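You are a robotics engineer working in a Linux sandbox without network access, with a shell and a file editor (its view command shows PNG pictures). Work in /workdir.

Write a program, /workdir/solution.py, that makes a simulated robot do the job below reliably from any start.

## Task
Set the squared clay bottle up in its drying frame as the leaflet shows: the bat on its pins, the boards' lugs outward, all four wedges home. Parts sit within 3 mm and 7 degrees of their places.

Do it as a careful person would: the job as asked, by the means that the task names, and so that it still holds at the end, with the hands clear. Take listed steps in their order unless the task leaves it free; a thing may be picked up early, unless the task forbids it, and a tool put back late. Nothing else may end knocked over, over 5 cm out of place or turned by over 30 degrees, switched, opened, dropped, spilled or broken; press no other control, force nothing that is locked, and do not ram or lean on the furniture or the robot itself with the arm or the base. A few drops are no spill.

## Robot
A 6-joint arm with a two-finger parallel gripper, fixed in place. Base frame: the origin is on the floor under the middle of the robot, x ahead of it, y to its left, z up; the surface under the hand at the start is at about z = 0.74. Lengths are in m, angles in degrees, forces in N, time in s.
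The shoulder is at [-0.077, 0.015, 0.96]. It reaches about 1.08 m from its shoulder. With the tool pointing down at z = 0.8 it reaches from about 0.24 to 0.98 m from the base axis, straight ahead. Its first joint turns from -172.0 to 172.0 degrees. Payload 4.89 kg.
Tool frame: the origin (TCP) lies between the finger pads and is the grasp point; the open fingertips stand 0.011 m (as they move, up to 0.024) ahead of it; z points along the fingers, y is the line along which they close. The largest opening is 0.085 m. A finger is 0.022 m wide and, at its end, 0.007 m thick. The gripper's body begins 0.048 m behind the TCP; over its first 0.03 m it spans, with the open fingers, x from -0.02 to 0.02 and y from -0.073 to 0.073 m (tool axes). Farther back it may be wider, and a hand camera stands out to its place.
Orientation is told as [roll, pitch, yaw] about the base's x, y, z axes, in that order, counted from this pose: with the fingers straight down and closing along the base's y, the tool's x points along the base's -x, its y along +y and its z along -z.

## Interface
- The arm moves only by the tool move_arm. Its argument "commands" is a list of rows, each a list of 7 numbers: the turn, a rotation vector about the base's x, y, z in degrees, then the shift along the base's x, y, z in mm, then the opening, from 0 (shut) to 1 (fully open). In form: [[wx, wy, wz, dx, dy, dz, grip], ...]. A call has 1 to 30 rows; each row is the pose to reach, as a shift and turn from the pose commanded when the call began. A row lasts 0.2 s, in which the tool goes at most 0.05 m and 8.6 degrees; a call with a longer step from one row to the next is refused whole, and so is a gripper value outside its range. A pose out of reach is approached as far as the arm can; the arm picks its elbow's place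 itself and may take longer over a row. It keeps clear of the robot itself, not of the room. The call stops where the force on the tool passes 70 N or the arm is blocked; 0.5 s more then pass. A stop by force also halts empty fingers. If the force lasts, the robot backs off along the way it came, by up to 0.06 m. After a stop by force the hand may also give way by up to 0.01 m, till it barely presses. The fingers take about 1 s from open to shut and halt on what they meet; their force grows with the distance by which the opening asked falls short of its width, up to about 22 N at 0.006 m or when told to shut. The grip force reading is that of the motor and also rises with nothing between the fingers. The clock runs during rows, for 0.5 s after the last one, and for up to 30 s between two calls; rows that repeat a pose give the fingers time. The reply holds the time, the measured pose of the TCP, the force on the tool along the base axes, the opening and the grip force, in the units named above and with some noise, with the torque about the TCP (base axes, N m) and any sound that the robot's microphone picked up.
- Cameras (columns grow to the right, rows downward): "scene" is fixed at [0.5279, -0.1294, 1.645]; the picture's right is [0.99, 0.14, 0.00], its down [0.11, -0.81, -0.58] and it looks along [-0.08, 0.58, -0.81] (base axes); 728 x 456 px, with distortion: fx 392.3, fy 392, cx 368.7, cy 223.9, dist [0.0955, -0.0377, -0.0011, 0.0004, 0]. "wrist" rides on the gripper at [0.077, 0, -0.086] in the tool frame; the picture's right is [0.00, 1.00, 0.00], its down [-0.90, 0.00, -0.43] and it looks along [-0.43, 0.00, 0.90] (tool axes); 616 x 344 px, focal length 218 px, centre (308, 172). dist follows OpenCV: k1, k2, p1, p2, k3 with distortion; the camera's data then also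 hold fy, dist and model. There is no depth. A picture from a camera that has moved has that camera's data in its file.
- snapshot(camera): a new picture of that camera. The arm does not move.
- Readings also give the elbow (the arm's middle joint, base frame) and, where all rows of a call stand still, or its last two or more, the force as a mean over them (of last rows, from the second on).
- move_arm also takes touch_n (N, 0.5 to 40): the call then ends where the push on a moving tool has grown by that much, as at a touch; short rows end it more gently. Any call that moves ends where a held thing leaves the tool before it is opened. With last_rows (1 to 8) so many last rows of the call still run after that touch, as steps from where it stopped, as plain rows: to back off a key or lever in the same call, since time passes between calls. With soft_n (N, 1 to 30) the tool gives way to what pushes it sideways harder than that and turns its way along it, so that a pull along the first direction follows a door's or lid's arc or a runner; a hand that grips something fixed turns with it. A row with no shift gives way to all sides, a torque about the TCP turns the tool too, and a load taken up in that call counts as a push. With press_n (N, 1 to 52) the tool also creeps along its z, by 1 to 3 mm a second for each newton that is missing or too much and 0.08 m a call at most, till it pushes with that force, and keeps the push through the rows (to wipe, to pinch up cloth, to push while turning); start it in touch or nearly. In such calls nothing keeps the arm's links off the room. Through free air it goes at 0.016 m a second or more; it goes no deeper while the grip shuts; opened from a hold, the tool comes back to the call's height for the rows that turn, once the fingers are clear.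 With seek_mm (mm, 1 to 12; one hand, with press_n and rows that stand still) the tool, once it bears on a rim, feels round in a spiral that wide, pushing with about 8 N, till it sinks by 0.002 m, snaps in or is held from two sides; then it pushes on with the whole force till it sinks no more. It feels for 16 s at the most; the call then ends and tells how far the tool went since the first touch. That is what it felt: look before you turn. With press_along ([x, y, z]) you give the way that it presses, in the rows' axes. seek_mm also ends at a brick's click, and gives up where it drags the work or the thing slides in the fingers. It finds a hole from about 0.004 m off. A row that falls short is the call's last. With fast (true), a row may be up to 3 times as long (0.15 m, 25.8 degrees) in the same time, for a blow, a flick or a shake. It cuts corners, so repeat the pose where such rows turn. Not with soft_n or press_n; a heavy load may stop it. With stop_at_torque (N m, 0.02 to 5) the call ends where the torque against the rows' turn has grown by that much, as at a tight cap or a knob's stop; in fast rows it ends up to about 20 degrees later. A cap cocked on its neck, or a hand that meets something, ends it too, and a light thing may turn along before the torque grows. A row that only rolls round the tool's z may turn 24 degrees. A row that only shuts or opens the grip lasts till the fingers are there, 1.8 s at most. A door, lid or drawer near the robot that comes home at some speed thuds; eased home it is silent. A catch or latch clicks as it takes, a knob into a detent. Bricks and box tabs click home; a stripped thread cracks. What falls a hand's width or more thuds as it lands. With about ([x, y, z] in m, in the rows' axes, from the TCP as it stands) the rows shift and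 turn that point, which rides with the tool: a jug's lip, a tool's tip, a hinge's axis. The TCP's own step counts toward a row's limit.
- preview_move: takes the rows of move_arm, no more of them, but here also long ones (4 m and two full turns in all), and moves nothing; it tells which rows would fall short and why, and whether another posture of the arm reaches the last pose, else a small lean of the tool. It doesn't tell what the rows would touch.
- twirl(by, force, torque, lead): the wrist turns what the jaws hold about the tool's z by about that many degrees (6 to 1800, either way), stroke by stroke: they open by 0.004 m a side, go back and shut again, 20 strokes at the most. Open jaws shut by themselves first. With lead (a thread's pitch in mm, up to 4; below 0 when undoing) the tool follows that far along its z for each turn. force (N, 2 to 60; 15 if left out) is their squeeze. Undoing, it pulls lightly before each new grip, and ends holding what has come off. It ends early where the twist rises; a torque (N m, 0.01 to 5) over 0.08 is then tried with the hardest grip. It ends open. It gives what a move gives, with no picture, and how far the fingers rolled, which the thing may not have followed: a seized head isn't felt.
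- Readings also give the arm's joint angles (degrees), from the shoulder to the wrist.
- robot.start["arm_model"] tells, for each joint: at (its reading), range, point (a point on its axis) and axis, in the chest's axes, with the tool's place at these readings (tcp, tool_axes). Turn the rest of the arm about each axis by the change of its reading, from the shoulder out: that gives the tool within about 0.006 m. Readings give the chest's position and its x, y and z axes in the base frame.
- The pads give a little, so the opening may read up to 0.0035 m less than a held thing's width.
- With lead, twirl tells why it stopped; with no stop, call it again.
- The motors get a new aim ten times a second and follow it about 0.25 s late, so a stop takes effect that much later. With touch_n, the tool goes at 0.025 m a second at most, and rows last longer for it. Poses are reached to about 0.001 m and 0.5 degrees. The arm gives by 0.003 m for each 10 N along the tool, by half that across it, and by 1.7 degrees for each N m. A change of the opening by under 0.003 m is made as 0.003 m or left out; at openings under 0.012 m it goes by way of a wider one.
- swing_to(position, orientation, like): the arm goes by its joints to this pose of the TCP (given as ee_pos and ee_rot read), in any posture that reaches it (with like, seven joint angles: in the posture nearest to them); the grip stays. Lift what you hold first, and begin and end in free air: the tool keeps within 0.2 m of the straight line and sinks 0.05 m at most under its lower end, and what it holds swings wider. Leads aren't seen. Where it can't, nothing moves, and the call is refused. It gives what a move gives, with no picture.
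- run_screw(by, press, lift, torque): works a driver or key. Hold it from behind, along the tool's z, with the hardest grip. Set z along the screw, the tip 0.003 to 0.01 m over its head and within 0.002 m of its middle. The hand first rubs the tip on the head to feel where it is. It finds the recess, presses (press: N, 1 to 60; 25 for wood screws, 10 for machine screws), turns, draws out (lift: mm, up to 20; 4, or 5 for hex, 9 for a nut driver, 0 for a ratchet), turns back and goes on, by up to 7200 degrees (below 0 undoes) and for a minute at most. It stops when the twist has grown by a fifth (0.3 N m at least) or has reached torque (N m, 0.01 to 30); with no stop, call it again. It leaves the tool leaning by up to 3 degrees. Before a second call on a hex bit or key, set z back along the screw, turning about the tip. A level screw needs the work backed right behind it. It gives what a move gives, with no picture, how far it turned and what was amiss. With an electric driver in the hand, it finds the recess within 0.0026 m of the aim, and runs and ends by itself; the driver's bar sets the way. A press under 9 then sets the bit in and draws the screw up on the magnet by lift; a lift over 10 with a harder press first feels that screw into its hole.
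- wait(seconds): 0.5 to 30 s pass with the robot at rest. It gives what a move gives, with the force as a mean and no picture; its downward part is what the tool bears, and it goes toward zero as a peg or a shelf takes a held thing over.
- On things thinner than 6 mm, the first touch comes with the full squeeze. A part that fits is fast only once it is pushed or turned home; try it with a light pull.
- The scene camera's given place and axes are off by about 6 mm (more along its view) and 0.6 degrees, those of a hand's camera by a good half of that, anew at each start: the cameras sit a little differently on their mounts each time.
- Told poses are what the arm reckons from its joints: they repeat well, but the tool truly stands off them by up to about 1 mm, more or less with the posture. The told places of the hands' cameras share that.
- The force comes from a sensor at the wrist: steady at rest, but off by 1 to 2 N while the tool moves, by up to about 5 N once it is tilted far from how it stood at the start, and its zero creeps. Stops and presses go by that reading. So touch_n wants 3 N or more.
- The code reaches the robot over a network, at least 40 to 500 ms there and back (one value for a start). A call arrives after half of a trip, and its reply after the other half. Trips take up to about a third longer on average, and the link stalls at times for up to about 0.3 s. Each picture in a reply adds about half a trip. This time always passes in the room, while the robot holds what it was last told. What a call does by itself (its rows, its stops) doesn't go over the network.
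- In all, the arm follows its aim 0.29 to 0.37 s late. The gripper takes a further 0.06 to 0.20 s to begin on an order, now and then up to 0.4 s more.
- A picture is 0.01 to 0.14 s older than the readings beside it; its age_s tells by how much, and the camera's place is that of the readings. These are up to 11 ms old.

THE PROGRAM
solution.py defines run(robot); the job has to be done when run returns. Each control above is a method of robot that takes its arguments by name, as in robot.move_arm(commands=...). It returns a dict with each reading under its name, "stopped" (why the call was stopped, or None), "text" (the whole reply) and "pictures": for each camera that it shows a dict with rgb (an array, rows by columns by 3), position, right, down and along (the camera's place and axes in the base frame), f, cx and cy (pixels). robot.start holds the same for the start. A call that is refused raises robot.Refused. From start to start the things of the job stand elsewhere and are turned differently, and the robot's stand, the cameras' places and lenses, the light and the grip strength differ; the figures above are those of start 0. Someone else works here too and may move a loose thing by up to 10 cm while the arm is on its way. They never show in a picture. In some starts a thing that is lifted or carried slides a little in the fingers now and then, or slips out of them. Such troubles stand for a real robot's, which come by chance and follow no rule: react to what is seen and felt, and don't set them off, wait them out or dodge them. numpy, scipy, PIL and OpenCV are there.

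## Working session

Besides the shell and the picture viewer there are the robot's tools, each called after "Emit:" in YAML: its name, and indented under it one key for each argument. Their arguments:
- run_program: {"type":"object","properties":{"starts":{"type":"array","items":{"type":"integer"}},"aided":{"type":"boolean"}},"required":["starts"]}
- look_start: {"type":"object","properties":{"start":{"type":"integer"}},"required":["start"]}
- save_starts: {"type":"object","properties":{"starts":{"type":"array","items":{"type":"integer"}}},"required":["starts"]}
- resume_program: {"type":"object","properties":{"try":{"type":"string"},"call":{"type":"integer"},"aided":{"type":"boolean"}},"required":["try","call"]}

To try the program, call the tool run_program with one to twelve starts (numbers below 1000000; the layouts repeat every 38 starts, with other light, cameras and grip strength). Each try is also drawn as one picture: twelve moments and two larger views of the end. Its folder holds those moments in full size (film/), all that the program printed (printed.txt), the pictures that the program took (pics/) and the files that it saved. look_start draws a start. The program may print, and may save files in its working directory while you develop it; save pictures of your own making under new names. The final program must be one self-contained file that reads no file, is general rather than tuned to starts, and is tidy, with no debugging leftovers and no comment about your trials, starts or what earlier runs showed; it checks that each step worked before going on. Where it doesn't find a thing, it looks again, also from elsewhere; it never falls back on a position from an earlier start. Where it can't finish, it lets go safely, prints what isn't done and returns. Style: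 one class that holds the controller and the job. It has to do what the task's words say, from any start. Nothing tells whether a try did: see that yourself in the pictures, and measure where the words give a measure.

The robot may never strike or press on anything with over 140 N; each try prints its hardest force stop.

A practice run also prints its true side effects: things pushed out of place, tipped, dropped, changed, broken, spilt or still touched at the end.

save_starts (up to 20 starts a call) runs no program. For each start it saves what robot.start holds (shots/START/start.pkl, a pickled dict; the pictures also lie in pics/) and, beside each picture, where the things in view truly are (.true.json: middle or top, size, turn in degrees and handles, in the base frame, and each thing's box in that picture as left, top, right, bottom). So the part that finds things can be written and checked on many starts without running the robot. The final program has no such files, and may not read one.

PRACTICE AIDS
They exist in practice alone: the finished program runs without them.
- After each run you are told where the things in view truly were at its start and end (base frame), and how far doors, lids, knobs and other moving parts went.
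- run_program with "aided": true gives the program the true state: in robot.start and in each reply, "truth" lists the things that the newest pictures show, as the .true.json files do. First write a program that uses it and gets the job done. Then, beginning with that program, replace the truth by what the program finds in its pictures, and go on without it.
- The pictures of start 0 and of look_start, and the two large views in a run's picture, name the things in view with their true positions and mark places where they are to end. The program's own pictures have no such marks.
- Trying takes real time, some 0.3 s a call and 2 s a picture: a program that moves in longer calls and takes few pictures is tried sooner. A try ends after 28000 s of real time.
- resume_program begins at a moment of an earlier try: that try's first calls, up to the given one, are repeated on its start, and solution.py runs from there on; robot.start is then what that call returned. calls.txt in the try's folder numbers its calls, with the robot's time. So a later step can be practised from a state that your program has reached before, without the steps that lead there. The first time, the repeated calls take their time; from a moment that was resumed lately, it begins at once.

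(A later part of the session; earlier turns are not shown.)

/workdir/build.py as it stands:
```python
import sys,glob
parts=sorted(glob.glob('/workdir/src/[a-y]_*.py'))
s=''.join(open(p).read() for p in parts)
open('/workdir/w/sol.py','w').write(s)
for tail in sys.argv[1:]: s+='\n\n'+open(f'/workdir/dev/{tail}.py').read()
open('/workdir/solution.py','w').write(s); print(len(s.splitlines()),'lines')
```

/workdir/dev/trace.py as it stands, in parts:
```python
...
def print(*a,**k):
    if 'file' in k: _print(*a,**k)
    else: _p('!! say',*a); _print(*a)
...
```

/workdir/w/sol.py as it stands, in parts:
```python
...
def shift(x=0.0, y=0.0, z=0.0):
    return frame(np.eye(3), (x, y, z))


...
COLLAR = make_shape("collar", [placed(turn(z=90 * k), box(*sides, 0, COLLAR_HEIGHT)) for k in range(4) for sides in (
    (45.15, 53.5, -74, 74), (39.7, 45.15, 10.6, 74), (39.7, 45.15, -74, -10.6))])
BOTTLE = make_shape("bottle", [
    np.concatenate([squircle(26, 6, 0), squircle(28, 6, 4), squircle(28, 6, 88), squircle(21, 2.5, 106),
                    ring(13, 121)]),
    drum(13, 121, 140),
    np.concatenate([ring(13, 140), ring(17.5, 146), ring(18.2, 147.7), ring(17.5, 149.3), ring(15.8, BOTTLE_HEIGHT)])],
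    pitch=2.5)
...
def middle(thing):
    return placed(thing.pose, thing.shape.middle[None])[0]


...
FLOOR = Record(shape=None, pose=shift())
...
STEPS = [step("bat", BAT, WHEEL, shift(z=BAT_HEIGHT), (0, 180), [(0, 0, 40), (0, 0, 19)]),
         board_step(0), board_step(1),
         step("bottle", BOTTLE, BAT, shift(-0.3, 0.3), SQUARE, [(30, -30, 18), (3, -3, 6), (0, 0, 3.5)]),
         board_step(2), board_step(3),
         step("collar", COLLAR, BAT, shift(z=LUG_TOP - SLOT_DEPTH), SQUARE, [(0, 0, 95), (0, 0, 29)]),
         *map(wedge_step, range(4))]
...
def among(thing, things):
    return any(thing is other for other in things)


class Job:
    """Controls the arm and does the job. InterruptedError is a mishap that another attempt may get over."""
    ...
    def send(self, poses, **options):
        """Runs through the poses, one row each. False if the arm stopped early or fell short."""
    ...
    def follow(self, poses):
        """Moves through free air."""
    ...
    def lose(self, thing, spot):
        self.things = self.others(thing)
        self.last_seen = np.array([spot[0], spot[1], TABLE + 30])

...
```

Emit:
run_program:
  starts: [2015,2018,2019,2020,2021,2022]
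  aided: true

```text
start 2015: the program ran to its end; ended at 2451 s after 987 calls; force stops 0; side effects: none; picture: runs/035_start2015/film.png
truly, at the start (base frame, m): slotted bat middle [0.341, 0.62, 0.783], turned 0.0 degrees; squared clay bottle middle [0.537, 0.35, 0.815], turned 25.0 degrees; wooden collar middle [0.686, 0.448, 0.748], turned 93.0 degrees; drying board middle [0.501, 0.197, 0.746], turned 108.0 degrees; drying board middle [0.776, 0.111, 0.746], turned 104.0 degrees; drying board middle [0.853, 0.403, 0.746], turned -180.0 degrees; drying board middle [0.923, 0.312, 0.746], turned -12.0 degrees; red wedge middle [0.115, 0.698, 0.777], turned -44.0 degrees; red wedge middle [0.148, 0.732, 0.777], turned -44.0 degrees; red wedge middle [0.182, 0.767, 0.777], turned -44.0 degrees; red wedge middle [0.215, 0.801, 0.777], turned -44.0 degrees; board rack middle [0.725, 0.223, 0.753], turned -45.0 degrees
truly, at the end (base frame, m): slotted bat middle [0.445, 0.446, 0.798], turned -45.0 degrees; squared clay bottle middle [0.445, 0.446, 0.887], turned 135.0 degrees; wooden collar middle [0.446, 0.446, 0.894], turned -135.0 degrees; drying board middle [0.471, 0.42, 0.852], turned 45.0 degrees; drying board middle [0.418, 0.473, 0.852], turned -135.0 degrees; drying board middle [0.418, 0.42, 0.852], turned -45.0 degrees; drying board middle [0.472, 0.473, 0.852], turned 134.0 degrees; red wedge middle [0.477, 0.414, 0.895], turned 45.0 degrees; red wedge middle [0.414, 0.414, 0.895], turned -45.0 degrees; red wedge middle [0.413, 0.478, 0.895], turned -135.0 degrees; red wedge middle [0.478, 0.478, 0.895], turned 135.0 degrees; bat rest middle [0.341, 0.62, 0.755], turned -25.0 degrees
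Trying again: (test) let the board fall.
Trying again: (test) let the board fall.
Trying again: (test) let the board fall.
Trying again: (test) let the bottle fall.
Trying again: the board has been moved.
Trying again: a board is not where it was.
Trying again: (test) let the board fall.
Trying again: the board slipped out of the fingers.
Trying again: (test) let the wedge fall.
The drying frame is set up.

start 2018: the program ran to its end; ended at 2151 s after 971 calls; force stops 0; side effects: none; picture: runs/035_start2018/film.png
truly, at the start (base frame, m): slotted bat middle [0.357, 0.65, 0.783], turned -6.0 degrees; squared clay bottle middle [0.868, 0.339, 0.815], turned 9.0 degrees; wooden collar middle [0.721, 0.485, 0.748], turned -45.0 degrees; drying board middle [0.58, 0.07, 0.746], turned 80.0 degrees; drying board middle [0.854, 0.215, 0.798], turned -89.0 degrees; drying board middle [0.727, 0.061, 0.746], turned -62.0 degrees; drying board middle [0.536, 0.349, 0.746], turned 107.0 degrees; red wedge middle [0.13, 0.753, 0.777], turned -61.0 degrees; red wedge middle [0.172, 0.777, 0.777], turned -61.0 degrees; red wedge middle [0.214, 0.8, 0.777], turned -61.0 degrees; red wedge middle [0.255, 0.824, 0.777], turned -61.0 degrees
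truly, at the end (base frame, m): slotted bat middle [0.445, 0.446, 0.798], turned -45.0 degrees; squared clay bottle middle [0.445, 0.446, 0.887], turned 136.0 degrees; wooden collar middle [0.445, 0.446, 0.894], turned 45.0 degrees; drying board middle [0.419, 0.419, 0.852], turned -45.0 degrees; drying board middle [0.471, 0.419, 0.852], turned 45.0 degrees; drying board middle [0.472, 0.472, 0.852], turned 136.0 degrees; drying board middle [0.419, 0.473, 0.852], turned -134.0 degrees; red wedge middle [0.414, 0.413, 0.895], turned -45.0 degrees; red wedge middle [0.478, 0.477, 0.895], turned 135.0 degrees; red wedge middle [0.413, 0.478, 0.895], turned -134.0 degrees; red wedge middle [0.478, 0.413, 0.895], turned 45.0 degrees; bat rest middle [0.357, 0.65, 0.755], turned -31.0 degrees
Trying again: (test) let the board fall.
Trying again: the board slipped out of the fingers.
Trying again: (test) let the board fall.
Trying again: the board slipped out of the fingers.
Trying again: the board slipped out of the fingers.
Trying again: (test) let the board fall.
Trying again: (test) let the wedge fall.
Trying again: (test) let the wedge fall.
Trying again: (test) let the wedge fall.
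The drying frame is set up.

start 2019: the program ran to its end; ended at 1671 s after 781 calls; force stops 0; side effects: none; picture: runs/035_start2019/film.png
truly, at the start (base frame, m): slotted bat middle [0.321, 0.763, 0.783], turned -41.0 degrees; squared clay bottle middle [0.424, 0.643, 0.815], turned -34.0 degrees; wooden collar middle [0.61, 0.561, 0.748], turned -64.0 degrees; drying board middle [0.543, 0.438, 0.746], turned 82.0 degrees; drying board middle [0.408, 0.248, 0.746], turned 94.0 degrees; drying board middle [0.455, 0.387, 0.746], turned -138.0 degrees; drying board middle [0.527, 0.293, 0.746], turned -14.0 degrees; red wedge middle [0.058, 0.832, 0.777], turned -73.0 degrees; red wedge middle [0.104, 0.846, 0.777], turned -73.0 degrees; red wedge middle [0.15, 0.86, 0.777], turned -73.0 degrees; red wedge middle [0.196, 0.874, 0.777], turned -73.0 degrees; board rack middle [0.654, 0.293, 0.753], turned -45.0 degrees
truly, at the end (base frame, m): slotted bat middle [0.375, 0.516, 0.798], turned -44.0 degrees; squared clay bottle middle [0.374, 0.517, 0.887], turned -135.0 degrees; wooden collar middle [0.376, 0.517, 0.894], turned 46.0 degrees; drying board middle [0.349, 0.489, 0.852], turned -44.0 degrees; drying board middle [0.401, 0.543, 0.852], turned 135.0 degrees; drying board middle [0.402, 0.49, 0.852], turned 46.0 degrees; drying board middle [0.348, 0.543, 0.852], turned -135.0 degrees; red wedge middle [0.343, 0.484, 0.895], turned -44.0 degrees; red wedge middle [0.409, 0.486, 0.895], turned 46.0 degrees; red wedge middle [0.406, 0.549, 0.895], turned 135.0 degrees; red wedge middle [0.343, 0.548, 0.895], turned -135.0 degrees; bat rest middle [0.321, 0.763, 0.755], turned -66.0 degrees
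Trying again: (test) let the bottle fall.
Trying again: (test) let the board fall.
Trying again: (test) let the board fall.
Trying again: (test) let the board fall.
Trying again: (test) let the board fall.
Trying again: (test) let the board fall.
The drying frame is set up.

start 2020: the program ran to its end; ended at 2022 s after 906 calls; force stops 0; side effects: none; picture: runs/035_start2020/film.png
truly, at the start (base frame, m): slotted bat middle [0.4, 0.68, 0.783], turned -10.0 degrees; squared clay bottle middle [0.592, 0.409, 0.815], turned -30.0 degrees; wooden collar middle [0.811, 0.592, 0.748], turned 43.0 degrees; drying board middle [0.695, 0.34, 0.746], turned -116.0 degrees; drying board middle [0.432, 0.339, 0.746], turned 106.0 degrees; drying board middle [0.64, 0.449, 0.746], turned -136.0 degrees; drying board middle [0.59, 0.225, 0.798], turned 113.0 degrees; red wedge middle [0.16, 0.706, 0.777], turned -33.0 degrees; red wedge middle [0.186, 0.747, 0.777], turned -33.0 degrees; red wedge middle [0.212, 0.787, 0.777], turned -33.0 degrees; red wedge middle [0.238, 0.827, 0.777], turned -33.0 degrees; board rack middle [0.795, 0.294, 0.753], turned -45.0 degrees
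truly, at the end (base frame, m): slotted bat middle [0.516, 0.517, 0.798], turned -45.0 degrees; squared clay bottle middle [0.516, 0.516, 0.887], turned 45.0 degrees; wooden collar middle [0.516, 0.516, 0.894], turned -45.0 degrees; drying board middle [0.49, 0.49, 0.852], turned -45.0 degrees; drying board middle [0.49, 0.543, 0.852], turned -135.0 degrees; drying board middle [0.542, 0.489, 0.852], turned 45.0 degrees; drying board middle [0.542, 0.543, 0.852], turned 135.0 degrees; red wedge middle [0.548, 0.484, 0.895], turned 45.0 degrees; red wedge middle [0.549, 0.548, 0.895], turned 135.0 degrees; red wedge middle [0.484, 0.548, 0.895], turned -135.0 degrees; red wedge middle [0.484, 0.484, 0.895], turned -45.0 degrees; bat rest middle [0.4, 0.68, 0.755], turned -35.0 degrees
Trying again: (test) let the board fall.
Trying again: (test) let the board fall.
Trying again: (test) let the board fall.
Trying again: a board is not where it was.
Trying again: (test) let the board fall.
Trying again: the board slipped out of the fingers.
Trying again: (test) let the board fall.
Trying again: (test) let the wedge fall.
The drying frame is set up.

start 2021: the program ran to its end; ended at 2071 s after 830 calls; force stops 0; side effects: none; picture: runs/035_start2021/film.png
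truly, at the start (base frame, m): slotted bat middle [0.36, 0.623, 0.783], turned -24.0 degrees; squared clay bottle middle [0.621, 0.297, 0.815], turned -40.0 degrees; wooden collar middle [0.711, 0.454, 0.748], turned 49.0 degrees; drying board middle [0.802, 0.113, 0.746], turned 160.0 degrees; drying board middle [0.825, 0.363, 0.746], turned -52.0 degrees; drying board middle [0.439, 0.122, 0.746], turned 84.0 degrees; drying board middle [0.528, 0.269, 0.746], turned -131.0 degrees; red wedge middle [0.101, 0.75, 0.777], turned -78.0 degrees; red wedge middle [0.148, 0.76, 0.777], turned -78.0 degrees; red wedge middle [0.194, 0.77, 0.777], turned -78.0 degrees; red wedge middle [0.241, 0.78, 0.777], turned -78.0 degrees; wedge rack middle [0.177, 0.766, 0.762], turned -78.0 degrees
truly, at the end (base frame, m): slotted bat middle [0.445, 0.445, 0.798], turned -45.0 degrees; squared clay bottle middle [0.445, 0.445, 0.887], turned 44.0 degrees; wooden collar middle [0.446, 0.445, 0.894], turned -45.0 degrees; drying board middle [0.419, 0.472, 0.852], turned -135.0 degrees; drying board middle [0.472, 0.472, 0.852], turned 134.0 degrees; drying board middle [0.472, 0.419, 0.852], turned 45.0 degrees; drying board middle [0.419, 0.419, 0.852], turned -45.0 degrees; red wedge middle [0.414, 0.413, 0.895], turned -45.0 degrees; red wedge middle [0.478, 0.477, 0.895], turned 135.0 degrees; red wedge middle [0.414, 0.477, 0.895], turned -135.0 degrees; red wedge middle [0.478, 0.413, 0.895], turned 45.0 degrees; bat rest middle [0.36, 0.623, 0.755], turned -49.0 degrees; leaflet middle [0.521, 0.809, 0.873], turned -46.0 degrees
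Trying again: (test) let the board fall.
Trying again: (test) let the board fall.
Trying again: (test) let the collar fall.
Trying again: (test) let the wedge fall.
Trying again: (test) let the wedge fall.
The drying frame is set up.

start 2022: the program ran to its end; ended at 1680 s after 736 calls; force stops 0; side effects: none; picture: runs/035_start2022/film.png
truly, at the start (base frame, m): slotted bat middle [0.44, 0.699, 0.783], turned -31.0 degrees; squared clay bottle middle [0.648, 0.57, 0.815], turned 144.0 degrees; wooden collar middle [0.782, 0.471, 0.748], turned -65.0 degrees; drying board middle [0.412, 0.419, 0.746], turned 4.0 degrees; drying board middle [0.656, 0.258, 0.798], turned 115.0 degrees; drying board middle [0.868, 0.146, 0.798], turned 73.0 degrees; drying board middle [0.486, 0.248, 0.746], turned 110.0 degrees; red wedge middle [0.239, 0.741, 0.777], turned -39.0 degrees; red wedge middle [0.269, 0.778, 0.777], turned -39.0 degrees; red wedge middle [0.299, 0.816, 0.777], turned -39.0 degrees; red wedge middle [0.328, 0.853, 0.777], turned -39.0 degrees
truly, at the end (base frame, m): slotted bat middle [0.552, 0.482, 0.798], turned -45.0 degrees; squared clay bottle middle [0.552, 0.482, 0.887], turned -135.0 degrees; wooden collar middle [0.553, 0.482, 0.894], turned 135.0 degrees; drying board middle [0.525, 0.508, 0.852], turned -135.0 degrees; drying board middle [0.578, 0.455, 0.852], turned 45.0 degrees; drying board middle [0.578, 0.509, 0.852], turned 135.0 degrees; drying board middle [0.525, 0.456, 0.852], turned -45.0 degrees; red wedge middle [0.584, 0.449, 0.895], turned 45.0 degrees; red wedge middle [0.585, 0.514, 0.895], turned 135.0 degrees; red wedge middle [0.521, 0.449, 0.895], turned -45.0 degrees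; red wedge middle [0.52, 0.514, 0.895], turned -135.0 degrees; bat rest middle [0.44, 0.699, 0.755], turned -56.0 degrees
Trying again: (test) let the bottle fall.
Trying again: (test) let the board fall.
Trying again: (test) let the board fall.
Trying again: (test) let the wedge fall.
Trying again: (test) let the wedge fall.
Trying again: (test) let the wedge fall.
The drying frame is set up.
```

```bash
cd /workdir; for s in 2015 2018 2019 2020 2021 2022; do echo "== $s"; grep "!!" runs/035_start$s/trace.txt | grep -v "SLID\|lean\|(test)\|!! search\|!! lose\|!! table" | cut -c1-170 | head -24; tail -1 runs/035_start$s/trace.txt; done
```

```text
== 2015
[28 t63] !! move away bottle[537, 349, 815] 0.58 Linf t0
[189 t486]   kept 0.29 of 131 !!
[190 t488]   insert bat 1 False short 49.2 !!
[406 t1011]   feel () left 21.1 !!
[407 t1013]   insert board rack 1 False short 53.1 !!
[417 t1030]   feel () left 7.4 !!
[418 t1033]   feel (14.0, 1.2) left 7.9 !!
[455 t1120] confirm board 3 3.7d/1.1 s0.51 !! RIVAL 
[492 t1210]   there 0.03 n238 of 0.65 !! MOVED
[492 t1210] !! say Trying again: the board has been moved.
[497 t1224] !! say Trying again: a board is not where it was.
[599 t1496] !! say Trying again: the board slipped out of the fingers.
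[640 t1596] confirm board 3 3.8d/1.3 s0.51 !! RIVAL 
[640 t1596] confirm board 4 3.5d/1.8 s0.53 !! RIVAL 
[685 t1722]   kept 0.31 of 308 !!
[686 t1725]   insert bat 1 False short 103.4 !!
[843 t2114] !! make room wedge[404, 674, 768] 0.44 L92 t180
[843 t2114] !! drag wedge[404, 674, 768] 0.44 L92 t180 [-14.  79.   0.] (424.4 644.4 769.5 | 56.7 155.7 -7.5)
[852 t2142] !! dragged [400. 732. 824.] [-0.8  0.6  0.7]
[913 t2278]   feel () left 35.9 !!
[914 t2280]   insert wedge rack 1 False short 65.7 !!
[924 t2295]   feel () left 35.8 !!
[926 t2299]   feel () left 35.9 !!
[928 t2302]   feel () left 36.1 !!
[987 t2451] end; real 2198 s, cpu 195 s, pictures 298, MB 454
== 2018
[102 t245] !! say Trying again: the board slipped out of the fingers.
[153 t377] !! say Trying again: the board slipped out of the fingers.
[204 t488] !! say Trying again: the board slipped out of the fingers.
[514 t1179] confirm board 3 3.8d/1.3 s0.55 !! RIVAL 
[577 t1302] confirm board 3 3.9d/1.2 s0.57 !! RIVAL 
[577 t1302] confirm board 4 3.4d/1.8 s0.61 !! RIVAL 
[970 t2144] !! say The drying frame is set up.
[971 t2151] end; real 1954 s, cpu 249 s, pictures 288, MB 311
== 2019
[28 t52] !! move away bottle[423, 643, 815] 0.47 Linf t0
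[51 t126] !! move away bottle[416, 643, 815] 0.52 Linf t0
[319 t675] confirm board 2 3.5d/1.8 s0.63 !! RIVAL 
[482 t1050] confirm board 2 3.2d/2.7 s0.55 !! RIVAL !!
[482 t1050] confirm board 3 3.6d/1.4 s0.49 !! RIVAL 
[572 t1223] confirm board 2 3.2d/2.3 s0.55 !! RIVAL !!
[572 t1223] confirm board 3 3.6d/1.5 s0.50 !! RIVAL 
[572 t1223] confirm board 4 3.3d/1.9 s0.52 !! RIVAL 
[727 t1557]   kept 0.41 of 92 !!
[780 t1664] !! say The drying frame is set up.
[781 t1671] end; real 1533 s, cpu 183 s, pictures 233, MB 307
== 2020
[28 t52] !! move away bottle[592, 409, 815] 0.57 Linf t0
[254 t572] !! say Trying again: a board is not where it was.
[398 t914] !! say Trying again: the board slipped out of the fingers.
[526 t1205] confirm board 3 3.8d/1.4 s0.53 !! RIVAL 
[550 t1264]   feel () left 8.6 !!
[553 t1268]   feel () left 14.1 !!
[619 t1399] confirm board 3 3.8d/1.5 s0.56 !! RIVAL 
[619 t1399] confirm board 4 3.2d/2.2 s0.59 !! RIVAL !!
[762 t1730]   feel (14.0, 1.2) left 6.8 !!
[797 t1798]   feel (14.0, 1.2) left 6.7 !!
[905 t2014] !! say The drying frame is set up.
[906 t2022] end; real 1901 s, cpu 233 s, pictures 268, MB 313
== 2021
[369 t937] confirm board 3 3.8d/1.3 s0.51 !! RIVAL 
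[460 t1142] confirm board 3 3.8d/1.6 s0.52 !! RIVAL 
[460 t1142] confirm board 4 3.3d/1.8 s0.55 !! RIVAL 
[829 t2063] !! say The drying frame is set up.
[830 t2071] end; real 1808 s, cpu 144 s, pictures 246, MB 311
== 2022
[27 t53] !! move away bottle[648, 569, 815] 0.42 Linf t0
[367 t852] confirm board 3 3.5d/1.5 s0.46 !! RIVAL 
[431 t988] confirm board 3 3.5d/1.3 s0.49 !! RIVAL 
[431 t988] confirm board 4 3.2d/2.1 s0.45 !! RIVAL 
[735 t1673] !! say The drying frame is set up.
[736 t1680] end; real 1532 s, cpu 157 s, pictures 221, MB 309
```

```bash
cd /workdir && awk -F'[][ ]' '$2>=395 && $2<=425' runs/035_start2015/trace.txt | cut -c1-170; echo ...; awk -F'[][ ]' '$2>=885 && $2<=945' runs/035_start2015/trace.txt | cut -c1-170; echo; awk -F'[][ ]' '$2>=225 && $2<=262' runs/035_start2020/trace.txt | cut -c1-170
```

```text
[395 t990]   weight 0.80 
[402 t1002]   hold same 0.45 slid 0.57 (1.2 1.5 -3.3 | -1.2 -1.1 -1.4) chg (1.6 0.1 0.2 | 0.1 -1.2 -3.1) w54.1 
[404 t1006]   kept 0.78 of 91 
[406 t1011]   feel () left 21.1 !!
[407 t1013]   insert board rack 1 False short 53.1 !!
[413 t1020]   hold same 0.52 slid 0.65 (0.6 1.0 -3.1 | -1.4 -0.8 -0.9) chg (0.6 0.0 0.1 | -0.0 -0.4 -0.9) w54.1 
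[415 t1024]   kept 0.86 of 100 
[417 t1030]   feel () left 7.4 !!
[418 t1033]   feel (14.0, 1.2) left 7.9 !!
[418 t1033]   insert board rack 3 True short 3.0 
[420 t1037] ===== board 3
...
[886 t2218] ===== wedge 4
[891 t2228] refit True wedge[164, 467, 754] 0.66 L114 t90 moved (0.1 0.2 -0.4 | 0.6 0.0 0.0)
[891 t2228] take wedge cost 15.8 to wedge rack grasp (-14.7 6.3 31.0 | 0.0 135.0 -0.0) out 1
[894 t2236]   there 0.69 n131 of 0.66 
[896 t2242]   there 0.66 n105 of 0.66 
[900 t2251]   weight 0.59 
[909 t2270]   hold same 0.65 slid 0.74 (-1.4 -0.0 0.9 | 0.1 -6.3 -0.0) chg (0.0 0.1 -0.1 | 0.3 0.0 0.3) w12.7 
[911 t2274]   kept 0.91 of 62 
[913 t2278]   feel () left 35.9 !!
[914 t2280]   insert wedge rack 1 False short 65.7 !!
[920 t2287]   hold same 0.66 slid 0.73 (2.1 -0.2 0.0 | -0.2 -5.8 -0.2) chg (-0.0 -0.0 -0.1 | 0.1 0.0 0.1) w12.7 
[922 t2291]   kept 0.89 of 63 
[924 t2295]   feel () left 35.8 !!
[926 t2299]   feel () left 35.9 !!
[928 t2302]   feel () left 36.1 !!
[929 t2304]   insert wedge rack 3 False short 66.0 !!
[935 t2311]   hold same 0.66 slid 0.74 (1.4 -0.1 -0.6 | -0.1 -3.2 -0.3) chg (1.4 -0.2 -0.6 | -0.1 -3.2 -0.3) w12.7 !! SLID
[937 t2316]   kept 0.88 of 69 
[940 t2327]   insert wedge rack 5 True short -1.9 
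[942 t2331] ===== wedge 4

[230 t508] refit True board[456, 485, 840] 0.72 L44 t90~ moved (-0.2 -0.1 -0.1 | 0.0 -0.0 0.0)
[230 t508] take board cost 17.7 to board rack grasp (21.7 -0.0 121.0 | -0.0 -135.0 -0.0) out 1
[233 t515]   there 0.61 n144 of 0.72 
[235 t520]   there 0.53 n88 of 0.72 
[239 t527]   weight 1.42 
[241 t532] !! lose board[541, 403, 868] 0.72 L44 t63~
[241 t532] !! say Trying again: (test) let the board fall.
[241 t532] !! search [541. 403. 770.]
[248 t546] found board[585, 360, 746] 0.72 L131 t84 | missing []
[248 t546] ===== board 2
[254 t572] refit True board[585, 361, 747] 0.61 L158 t84 moved (-0.1 -0.1 -0.2 | -0.0 0.0 -0.0)
[254 t572] !! lose board[431, 339, 747] 0.66 L290 t84
[254 t572] !! say Trying again: a board is not where it was.
[254 t572] !! search [431. 339. 770.]
[261 t587] found board[417, 337, 746] 0.70 L119 t84 | missing []
[261 t587] ===== board 2
```

```bash
cd /workdir && cat > dev/late.py <<'E'
_LT=Record(skip=None,drops=0,rng=None)
_undone0,_hold0=Job.undone,Job.measure_hold
def _undone(self):
    steps=_undone0(self)
    if _LT.rng is None and self.room is not None:
        _LT.rng=np.random.default_rng(int(abs(self.mount).sum()*1e6)%2**31); _LT.skip=int(_LT.rng.choice([0,6,9,11])); print('(test) bottle left out till step',_LT.skip)
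    if _LT.skip:
        rest=[s for s in steps if s.shape is not BOTTLE and among(s,STEPS[:_LT.skip])]
        if rest: return rest
        _LT.skip=0
    return steps
def _hold(self,spot):
    if self.held.shape is COLLAR and spot.anchor is not FLOOR and not _LT.skip and _LT.drops<2:
        _LT.drops+=1
        self.follow([shift(*_LT.rng.uniform(-14,14,2),0)@self.tool])
        lost,self.held=self.held,None; self.opening=self.grip.opening+4; self.send([self.tool]*6)
        self.lose(lost,middle(lost)); raise InterruptedError("(test) let the collar fall on the frame")
    return _hold0(self,spot)
Job.undone,Job.measure_hold=_undone,_hold
E
python build.py log late trace
```

```text
2193 lines
```

Emit:
run_program:
  starts: [2023,2024,2025,2026,2027,2028]
  aided: true

```text
start 2023: the program ran to its end; ended at 1448 s after 635 calls; force stops 0; side effects: none; picture: runs/036_start2023/film.png
truly, at the start (base frame, m): slotted bat middle [0.593, 0.169, 0.783], turned -82.0 degrees; squared clay bottle middle [0.757, -0.007, 0.815], turned -154.0 degrees; wooden collar middle [0.782, -0.235, 0.748], turned -41.0 degrees; drying board middle [0.801, -0.426, 0.746], turned -153.0 degrees; drying board middle [0.599, -0.53, 0.746], turned -27.0 degrees; drying board middle [0.468, -0.31, 0.746], turned 125.0 degrees; drying board middle [0.622, -0.207, 0.746], turned 170.0 degrees; red wedge middle [0.579, 0.426, 0.777], turned -127.0 degrees; red wedge middle [0.617, 0.397, 0.777], turned -127.0 degrees; red wedge middle [0.655, 0.368, 0.777], turned -127.0 degrees; red wedge middle [0.693, 0.339, 0.777], turned -127.0 degrees
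truly, at the end (base frame, m): slotted bat middle [0.58, -0.05, 0.798], turned -90.0 degrees; squared clay bottle middle [0.581, -0.05, 0.887], turned -90.0 degrees; wooden collar middle [0.581, -0.051, 0.894], turned 180.0 degrees; drying board middle [0.543, -0.05, 0.852], turned -90.0 degrees; drying board middle [0.618, -0.05, 0.852], turned 90.0 degrees; drying board middle [0.58, -0.012, 0.852], turned -180.0 degrees; drying board middle [0.581, -0.087, 0.852], turned 0.0 degrees; red wedge middle [0.626, -0.051, 0.895], turned 89.0 degrees; red wedge middle [0.581, -0.096, 0.895], turned 0.0 degrees; red wedge middle [0.536, -0.051, 0.895], turned -90.0 degrees; red wedge middle [0.581, -0.005, 0.895], turned -180.0 degrees; bat rest middle [0.593, 0.169, 0.755], turned -107.0 degrees
(test) bottle left out till step 0
Trying again: (test) let the collar fall on the frame.
Trying again: (test) let the collar fall on the frame.
The drying frame is set up.

start 2024: the program ran to its end; ended at 1794 s after 844 calls; force stops 0; side effects: none; picture: runs/036_start2024/film.png
truly, at the start (base frame, m): slotted bat middle [0.684, 0.211, 0.783], turned -74.0 degrees; squared clay bottle middle [0.751, -0.007, 0.815], turned 168.0 degrees; wooden collar middle [0.798, -0.168, 0.748], turned 157.0 degrees; drying board middle [0.395, -0.337, 0.798], turned 32.0 degrees; drying board middle [0.468, -0.253, 0.746], turned 18.0 degrees; drying board middle [0.467, -0.17, 0.756], turned 176.0 degrees; drying board middle [0.606, -0.279, 0.746], turned -79.0 degrees; red wedge middle [0.491, 0.385, 0.777], turned -69.0 degrees; red wedge middle [0.535, 0.402, 0.777], turned -69.0 degrees; red wedge middle [0.58, 0.419, 0.777], turned -69.0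 degrees; red wedge middle [0.625, 0.435, 0.777], turned -69.0 degrees
truly, at the end (base frame, m): slotted bat middle [0.581, 0.0, 0.798], turned -90.0 degrees; squared clay bottle middle [0.581, 0.0, 0.887], turned -180.0 degrees; wooden collar middle [0.582, -0.001, 0.894], turned 0.0 degrees; drying board middle [0.619, 0.0, 0.852], turned 91.0 degrees; drying board middle [0.544, -0.001, 0.852], turned -90.0 degrees; drying board middle [0.58, 0.037, 0.852], turned -180.0 degrees; drying board middle [0.58, -0.038, 0.852], turned 0.0 degrees; red wedge middle [0.582, 0.045, 0.895], turned -180.0 degrees; red wedge middle [0.627, -0.001, 0.895], turned 90.0 degrees; red wedge middle [0.536, 0.0, 0.895], turned -90.0 degrees; red wedge middle [0.581, -0.046, 0.895], turned 0.0 degrees; bat rest middle [0.684, 0.211, 0.755], turned -99.0 degrees
(test) bottle left out till step 6
Trying again: (test) let the collar fall on the frame.
Trying again: (test) let the collar fall on the frame.
Trying again: the collar doesn't go in.
The drying frame is set up.

start 2025: the program ran to its end; ended at 1787 s after 818 calls; force stops 0; side effects: none; picture: runs/036_start2025/film.png
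truly, at the start (base frame, m): slotted bat middle [0.508, 0.674, 0.783], turned -32.0 degrees; squared clay bottle middle [0.753, 0.325, 0.815], turned 150.0 degrees; wooden collar middle [0.9, 0.461, 0.748], turned -57.0 degrees; drying board middle [0.486, 0.28, 0.746], turned 156.0 degrees; drying board middle [0.997, 0.299, 0.749], turned -175.0 degrees; drying board middle [0.943, 0.112, 0.746], turned 38.0 degrees; drying board middle [0.747, 0.533, 0.746], turned -68.0 degrees; red wedge middle [0.296, 0.726, 0.777], turned -45.0 degrees; red wedge middle [0.33, 0.76, 0.777], turned -45.0 degrees; red wedge middle [0.364, 0.793, 0.777], turned -45.0 degrees; red wedge middle [0.398, 0.827, 0.777], turned -45.0 degrees
truly, at the end (base frame, m): slotted bat middle [0.587, 0.445, 0.798], turned -45.0 degrees; squared clay bottle middle [0.753, 0.325, 0.815], turned 150.0 degrees; wooden collar middle [0.317, 0.491, 0.748], turned 147.0 degrees; drying board middle [0.613, 0.472, 0.852], turned 135.0 degrees; drying board middle [0.614, 0.418, 0.852], turned 45.0 degrees; drying board middle [0.56, 0.471, 0.852], turned -135.0 degrees; drying board middle [0.561, 0.418, 0.852], turned -45.0 degrees; red wedge middle [0.33, 0.76, 0.777], turned -44.0 degrees; red wedge middle [0.301, 0.731, 0.777], turned 135.0 degrees; red wedge middle [0.364, 0.793, 0.777], turned -45.0 degrees; red wedge middle [0.398, 0.827, 0.777], turned -45.0 degrees; bat rest middle [0.508, 0.674, 0.755], turned -57.0 degrees; board rack middle [0.866, 0.222, 0.753], turned -45.0 degrees
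(test) bottle left out till step 11
Trying again: a board is not where it was.
Giving up: I can't find every board. Not done: bottle, board 4, collar, wedge 1, wedge 2, wedge 3, wedge 4.

start 2026: the program ran to its end; ended at 2008 s after 930 calls; force stops 0; side effects: none; picture: runs/036_start2026/film.png
truly, at the start (base frame, m): slotted bat middle [0.293, 0.738, 0.783], turned -1.0 degrees; squared clay bottle middle [0.338, 0.342, 0.815], turned 48.0 degrees; wooden collar middle [0.654, 0.553, 0.748], turned -52.0 degrees; drying board middle [0.523, 0.105, 0.746], turned 113.0 degrees; drying board middle [0.381, 0.166, 0.746], turned -30.0 degrees; drying board middle [0.454, 0.386, 0.746], turned -87.0 degrees; drying board middle [0.606, 0.343, 0.766], turned -155.0 degrees; red wedge middle [0.008, 0.792, 0.777], turned -62.0 degrees; red wedge middle [0.05, 0.815, 0.777], turned -62.0 degrees; red wedge middle [0.092, 0.838, 0.777], turned -62.0 degrees; red wedge middle [0.134, 0.861, 0.777], turned -62.0 degrees
truly, at the end (base frame, m): slotted bat middle [0.375, 0.516, 0.798], turned -45.0 degrees; squared clay bottle middle [0.375, 0.516, 0.887], turned 135.0 degrees; wooden collar middle [0.375, 0.517, 0.894], turned -135.0 degrees; drying board middle [0.402, 0.543, 0.852], turned 135.0 degrees; drying board middle [0.402, 0.49, 0.852], turned 45.0 degrees; drying board middle [0.349, 0.489, 0.852], turned -45.0 degrees; drying board middle [0.349, 0.544, 0.852], turned -134.0 degrees; red wedge middle [0.343, 0.549, 0.895], turned -135.0 degrees; red wedge middle [0.344, 0.484, 0.895], turned -45.0 degrees; red wedge middle [0.407, 0.485, 0.895], turned 45.0 degrees; red wedge middle [0.408, 0.548, 0.895], turned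 135.0 degrees; bat rest middle [0.293, 0.738, 0.755], turned -26.0 degrees
(test) bottle left out till step 9
Trying again: (test) let the collar fall on the frame.
Trying again: (test) let the collar fall on the frame.
The drying frame is set up.

start 2027: the program ran to its end; ended at 1318 s after 566 calls; force stops 0; side effects: none; picture: runs/036_start2027/film.png
truly, at the start (base frame, m): slotted bat middle [0.35, 0.725, 0.783], turned -43.0 degrees; squared clay bottle middle [0.281, 0.409, 0.815], turned 133.0 degrees; wooden collar middle [0.6, 0.519, 0.748], turned -163.0 degrees; drying board middle [0.751, 0.448, 0.798], turned -113.0 degrees; drying board middle [0.643, 0.1, 0.749], turned 158.0 degrees; drying board middle [0.352, 0.305, 0.746], turned -92.0 degrees; drying board middle [0.475, 0.248, 0.746], turned -38.0 degrees; red wedge middle [0.062, 0.771, 0.777], turned -25.0 degrees; red wedge middle [0.082, 0.815, 0.777], turned -25.0 degrees; red wedge middle [0.103, 0.858, 0.777], turned -25.0 degrees; red wedge middle [0.123, 0.901, 0.777], turned -25.0 degrees; board rack middle [0.654, 0.293, 0.753], turned -45.0 degrees
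truly, at the end (base frame, m): slotted bat middle [0.375, 0.517, 0.798], turned -45.0 degrees; squared clay bottle middle [0.375, 0.516, 0.887], turned -135.0 degrees; wooden collar middle [0.375, 0.517, 0.894], turned -45.0 degrees; drying board middle [0.402, 0.543, 0.852], turned 134.0 degrees; drying board middle [0.401, 0.489, 0.852], turned 45.0 degrees; drying board middle [0.348, 0.49, 0.852], turned -45.0 degrees; drying board middle [0.348, 0.543, 0.852], turned -135.0 degrees; red wedge middle [0.407, 0.484, 0.895], turned 45.0 degrees; red wedge middle [0.407, 0.549, 0.895], turned 135.0 degrees; red wedge middle [0.343, 0.548, 0.895], turned -135.0 degrees; red wedge middle [0.344, 0.484, 0.895], turned -45.0 degrees; bat rest middle [0.35, 0.725, 0.755], turned -68.0 degrees
(test) bottle left out till step 0
Trying again: (test) let the collar fall on the frame.
Trying again: (test) let the collar fall on the frame.
The drying frame is set up.

start 2028: the program ran to its end; ended at 1863 s after 805 calls; force stops 0; side effects: none; picture: runs/036_start2028/film.png
truly, at the start (base frame, m): slotted bat middle [0.278, 0.56, 0.783], turned -21.0 degrees; squared clay bottle middle [0.496, 0.317, 0.815], turned 63.0 degrees; wooden collar middle [0.69, 0.4, 0.748], turned -52.0 degrees; drying board middle [0.815, 0.544, 0.746], turned 122.0 degrees; drying board middle [0.788, 0.107, 0.746], turned -50.0 degrees; drying board middle [0.515, 0.597, 0.746], turned 49.0 degrees; drying board middle [0.569, 0.194, 0.746], turned 5.0 degrees; red wedge middle [0.176, 0.711, 0.777], turned -12.0 degrees; red wedge middle [0.186, 0.757, 0.777], turned -12.0 degrees; red wedge middle [0.196, 0.804, 0.777], turned -12.0 degrees; red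 wedge middle [0.206, 0.851, 0.777], turned -12.0 degrees; board rack middle [0.725, 0.223, 0.753], turned -45.0 degrees
truly, at the end (base frame, m): slotted bat middle [0.446, 0.446, 0.798], turned -45.0 degrees; squared clay bottle middle [0.446, 0.447, 0.887], turned 136.0 degrees; wooden collar middle [0.446, 0.446, 0.894], turned -135.0 degrees; drying board middle [0.419, 0.419, 0.852], turned -44.0 degrees; drying board middle [0.419, 0.473, 0.852], turned -134.0 degrees; drying board middle [0.472, 0.42, 0.852], turned 45.0 degrees; drying board middle [0.472, 0.473, 0.852], turned 136.0 degrees; red wedge middle [0.414, 0.414, 0.895], turned -44.0 degrees; red wedge middle [0.414, 0.479, 0.895], turned -136.0 degrees; red wedge middle [0.477, 0.413, 0.895], turned 45.0 degrees; red wedge middle [0.478, 0.478, 0.895], turned 135.0 degrees; bat rest middle [0.278, 0.56, 0.755], turned -46.0 degrees; leaflet middle [0.626, 0.757, 0.873], turned -48.0 degrees
(test) bottle left out till step 6
Trying again: (test) let the collar fall on the frame.
Trying again: (test) let the collar fall on the frame.
The drying frame is set up.
```

```bash
cd /workdir && tail -22 runs/036_start2025/trace.txt | cut -c1-190; sed -n 77,137p src/d_find.py; sed -n 248,258p src/d_find.py; sed -n 310,352p src/d_find.py
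```

```text
[700 t1475] take collar cost 9.9 to !! table grasp (-67.0 46.6 26.5 | 180.0 0.0 0.0) out 1
[703 t1481]   there 0.67 n330 of 0.64 
[705 t1486]   there 0.66 n254 of 0.64 
[715 t1501]   hold same 0.70 slid 0.70 (0.0 -0.0 -0.1 | -0.1 0.1 -0.0) chg (0.2 -0.1 -0.0 | -0.1 0.0 0.1) w14.0 
[717 t1504]   kept 0.77 of 316 
[719 t1508]   insert floor 1 True short -0.6 
[721 t1512] ===== bottle
[721 t1512] !! move away board[614, 418, 851] 0.64 L67 t0
[727 t1524] refit False board[614, 418, 851] 0.64 L67 t0 moved (-0.0 -0.0 0.0 | 0.0 -0.0 0.0)
[727 t1524] !! lose board[614, 418, 851] 0.64 L67 t0
[727 t1524] !! say Trying again: a board is not where it was.
[727 t1524] !! search [614. 418. 770.]
[734 t1538] found board[614, 418, 852] 0.51 L32 t1~ | missing []
[740 t1563] refit False board[614, 418, 852] 0.51 L32 t1~ moved (-0.0 0.0 -0.0 | -0.0 0.0 0.0)
[749 t1582] found board[614, 418, 852] 0.56 L13 t1~ | missing []
[755 t1609] refit False board[614, 418, 852] 0.56 L13 t1~ moved (0.0 -0.0 0.0 | -0.0 -0.0 -0.0)
[780 t1659] found board[613, 418, 852] 0.59 L51 t0~ | missing []
[786 t1690] refit False board[613, 418, 852] 0.59 L51 t0~ moved (-0.0 0.0 0.0 | 0.0 0.0 -0.0)
[811 t1742] found board[614, 418, 852] 0.56 L40 t1~ | missing []
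[817 t1785] refit False board[614, 418, 852] 0.56 L40 t1~ moved (-0.0 0.0 0.0 | 0.0 -0.0 -0.0)
[817 t1785] !! say Giving up: I can't find every board. Not done: bottle, board 4, collar, wedge 1, wedge 2, wedge 3, wedge 4.
[818 t1787] end; real 1639 s, cpu 182 s, pictures 256, MB 314
LEVEL, BEDDED = (0.2, 0.2, 10, 10, 10, 3), (0.02, 0.02, 10, 10, 10, 0.15)
FREE, STANDING = (15, 15, 15, 10, 10, 10), (4, 2, 10, 10, 10, 6)
DOUBTFUL = 0.45
BOARD_MIDDLE = shift(z=BOARD_HEIGHT / 2)
BOARD_FLAT = turn(x=-90) @ inv(BOARD_MIDDLE)
BOARD_FLIPS = [BOARD_MIDDLE @ flip @ inv(BOARD_MIDDLE) for flip in (turn(), turn(y=180), turn(z=180), turn(x=180))]


def rest(pose, levels, period, least, tints, spread=LEVEL, variants=(turn(),), usual=True):
    """A way of resting: the pose over the origin, the heights of its top edges, the turn after which it looks
    the same, the agreement and range of tints that it must show, and the changes from which fits begin."""
    return Record(pose=pose, levels=levels, period=period, least=least, tints=np.array(tints), spread=spread,
                  variants=variants, usual=usual)


# Ranges of brightness, redness and blueness, against the table's.
WOOD, PALE = [(-0.7, -0.15, -0.25), (0.9, 0.12, 0.35)], [(0.15, -0.22, -0.2), (1.0, 0.06, 0.4)]
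GREY, BROWN = [(-1.2, -0.4, 0.08), (0.5, -0.02, 0.9)], [(-1.3, 0.08, -0.9), (-0.05, 0.42, 0.0)]
RED = [(-1.4, 0.35, -2.0), (0.3, 1.4, -0.3)]
BOARD_LEANS = [BOARD_MIDDLE @ shift(y=-rise) @ turn(x=pitch) @ inv(BOARD_MIDDLE)
               for rise, pitch in ((0, 5), (0, -5), (10, 0), (18, 16), (18, -16), (26, 0))]
BOARD_STANDS = [shift(x=x) @ flip for x in (0, 11, -11) for flip in BOARD_FLIPS[::2]]
BOARD_EDGES = [shift(-27, y) @ turn(y=angle) for angle in (0, 90) for y in (5, -5)]
ANY_POSE = rest(None, [], 360, 0.42, [WOOD[0], np.maximum(WOOD[1], PALE[1])], FREE, BOARD_FLIPS[::2])
WEDGE_FLIP = shift(y=6.3) @ turn(z=180) @ shift(y=-6.3)
WEDGE_LIES = [turn(x=90), shift(z=12.6) @ turn(x=-90), shift(z=14) @ turn(y=90), shift(z=14) @ turn(y=-90),
              shift(z=HEAD_HEIGHT) @ turn(x=180)]
TILTS = [turn()] + [turn(*polar(14, azimuth, 0.0)) for azimuth in range(0, 360, 60)]

WHEEL.rests = [rest(shift(z=785), [785], 1, 0.35, GREY)]
BAT.rests = [rest(shift(z=797), [797, 779], 180, 0.38, WOOD)]
BAT.rests += [rest(shift(z=z), [z, z - SLOT_DEPTH], 180, 0.38, WOOD, FREE, TILTS, False) for z in (770, 790, 815)]
BOTTLE.rests = [rest(shift(z=TABLE + z), [888 + z], 1, 0.3, GREY, LEVEL, [turn(z=yaw) for yaw in (0, 30, 60)], z == 0)
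                for z in (0, 57, 72)]
BOTTLE.rests += [rest(shift(z=z) @ turn(x=tilt) @ shift(z=-75), z + np.array(levels), 360, 0.3, GREY, FREE, usual=False)
                 for z, tilt, levels in ((768, 90, [0]), (830, 90, [0]), (788, 116, [-14, 0, 14, 28]),
                                         (792, 62, [-28, -14, 0, 14]))]
COLLAR.rests = [rest(shift(z=TABLE), [756], 90, 0.33, BROWN)]
COLLAR.rests += [rest(shift(z=z), [z + COLLAR_HEIGHT], 90, 0.33, BROWN, FREE, TILTS, False)
                 for z in (755, 780, 890, 912)]
RACK.rests = [rest(shift(z=TABLE), [766], 180, 0.45, WOOD, variants=[shift(y=y) for y in (0, 52, -52)])]
BOARD.rests = [rest(shift(z=z - 3) @ BOARD_FLAT, [z], 180, 0.42, PALE, FREE, BOARD_LEANS, z < 780)
               for z in (753, 772, 795, 818)]
BOARD.rests += [rest(shift(z=z), [z + 115], 180, 0.3, WOOD, STANDING, BOARD_STANDS, z < 780) for z in (743, 796)]
WEDGE.rests = [rest(shift(0, -6.3, z), [z + HEAD_HEIGHT], 180, 0.25, RED, variants=[shift(y=y) for y in (0, 13, -13)],
                    usual=z < 800) for z in (784, 904)]
WEDGE.rests += [rest(shift(z=z) @ WEDGE_LIES[lie], [z + top], 360, 0.3, RED, FREE, (turn(), WEDGE_FLIP), False)
                for z in (TABLE, 787, 810, 905) for lie, top in ((0, 10), (2, 25), (4, 20))]

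# The exact poses in which things rest level; the first few of them are those to put a thing down in.
BOARD.beds = [shift(z=TABLE + 4.73) @ turn(x=-84.4), shift(z=TABLE + 5) @ turn(x=90)] + [
    shift(z=TABLE + z) @ end for z in (0, RACK_FLOOR) for end in BOARD_FLIPS[:2]]
BAT.beds = [shift(z=z) for z in (767, 797, 812)]
BOTTLE.beds = [shift(z=TABLE), shift(z=TABLE + 28) @ turn(x=90)]
COLLAR.beds = RACK.beds = [shift(z=TABLE)]
WEDGE.beds = [shift(z=z) @ lie for z in (TABLE, 784) for lie in WEDGE_LIES] + [shift(z=784)]
BOARD.put_downs, WEDGE.put_downs = BOARD.beds[:3], WEDGE.beds[:4]
BAT.put_downs, BOTTLE.put_downs, COLLAR.put_downs = BAT.beds[:1], BOTTLE.beds[:1], COLLAR.beds
# The turns after which things look nearly the same.
WHEEL.flips = BAT.flips = BOTTLE.flips = COLLAR.flips = RACK.flips = [turn()]
BOARD.flips, WEDGE.flips = BOARD_FLIPS, [turn(), WEDGE_FLIP]
def candidates(shape, way, known, pictures, fields):
    """Fits of a shape in one way of resting, from the best guess on, where the colour is right and nothing known is."""
    for pose in guesses(shape, way.pose, way.levels, way.period, fields, 40):
        starts = [Record(shape=shape, pose=pose @ variant) for variant in way.variants]
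        near = nearest_pictures(pictures, middle(starts[0]))
        if any(tinted(start, way, near, 0.06) and not any(coincide(start, other, 0.6) for other in known)
               for start in starts):
            yield best_fit(shape, [start.pose for start in starts], near, known, way.spread), way, near


def stray_edges(picture, known):
def ambiguous(thing):
    """Boards, and things that don't stand upright, look much the same in several poses."""
    return thing.shape is BOARD or thing.pose[2, 2] < 0.9


def shake(thing, pictures, others):
    """Improves a poor fit by fitting anew from poses scattered round it."""
    random = np.random.default_rng(0)
    for flip in islice(cycle(thing.shape.flips), 70):
        scatter = random.normal(0, (9, 9, 4, 4, 4, 5))
        trial = Record(shape=thing.shape, pose=nudged(thing.pose @ flip, shift(*middle(thing)), scatter))
        trial.score = fit(trial, pictures, others, FREE, reaches=(6, 3.5, 2, 1.5))
        if trial.score > thing.score and not any(coincide(trial, other) for other in others):
            vars(thing).update(vars(trial))


def find(shape, count, known, pictures, fields, unusual=False):
    """Up to count things of this shape that the pictures show besides the known ones."""
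    fits = [candidate for way in shape.rests if way.usual or unusual
            for candidate in islice(candidates(shape, way, known, pictures, fields), 2 * count + 2 * way.usual)]
    if unusual and shape is BOARD:
        lines = [ends for ends in stray_lines(pictures, known)
                 if (fields.grid[0, 0] < ends)[:, :2].all() and (ends < fields.grid[-1, -1])[:, :2].all()]
        fits += islice(boards_along(lines, known, pictures), 7 * count)
    hopeful = sorted(((thing, near) for thing, way, near in fits if tinted(thing, way, near)
                      and not any(coincide(thing, other) for other in known)), key=lambda pair: -pair[0].score)
    if unusual and shape is not RACK and sum(thing.score > DOUBTFUL for thing, near in hopeful) < count:
        for thing, near in hopeful[:8]:
            shake(thing, near, known)
    found = []
    while len(found) < count:
        fitting = [thing for thing, way, near in fits
                   if plausible(thing, way, near) and not any(coincide(thing, other) for other in known + found)]
        if not fitting:
            break
        found.append(max(fitting, key=lambda thing: thing.score))
        for thing, way, near in fits:
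            if 0 < norm(middle(thing) - middle(found[-1])) < 2 * shape.radius:
                thing.score = fit(thing, near, known + found, way.spread, reaches=(3, 2, 1.5))
    return found


def rack_of(wedges, pictures, others):
```

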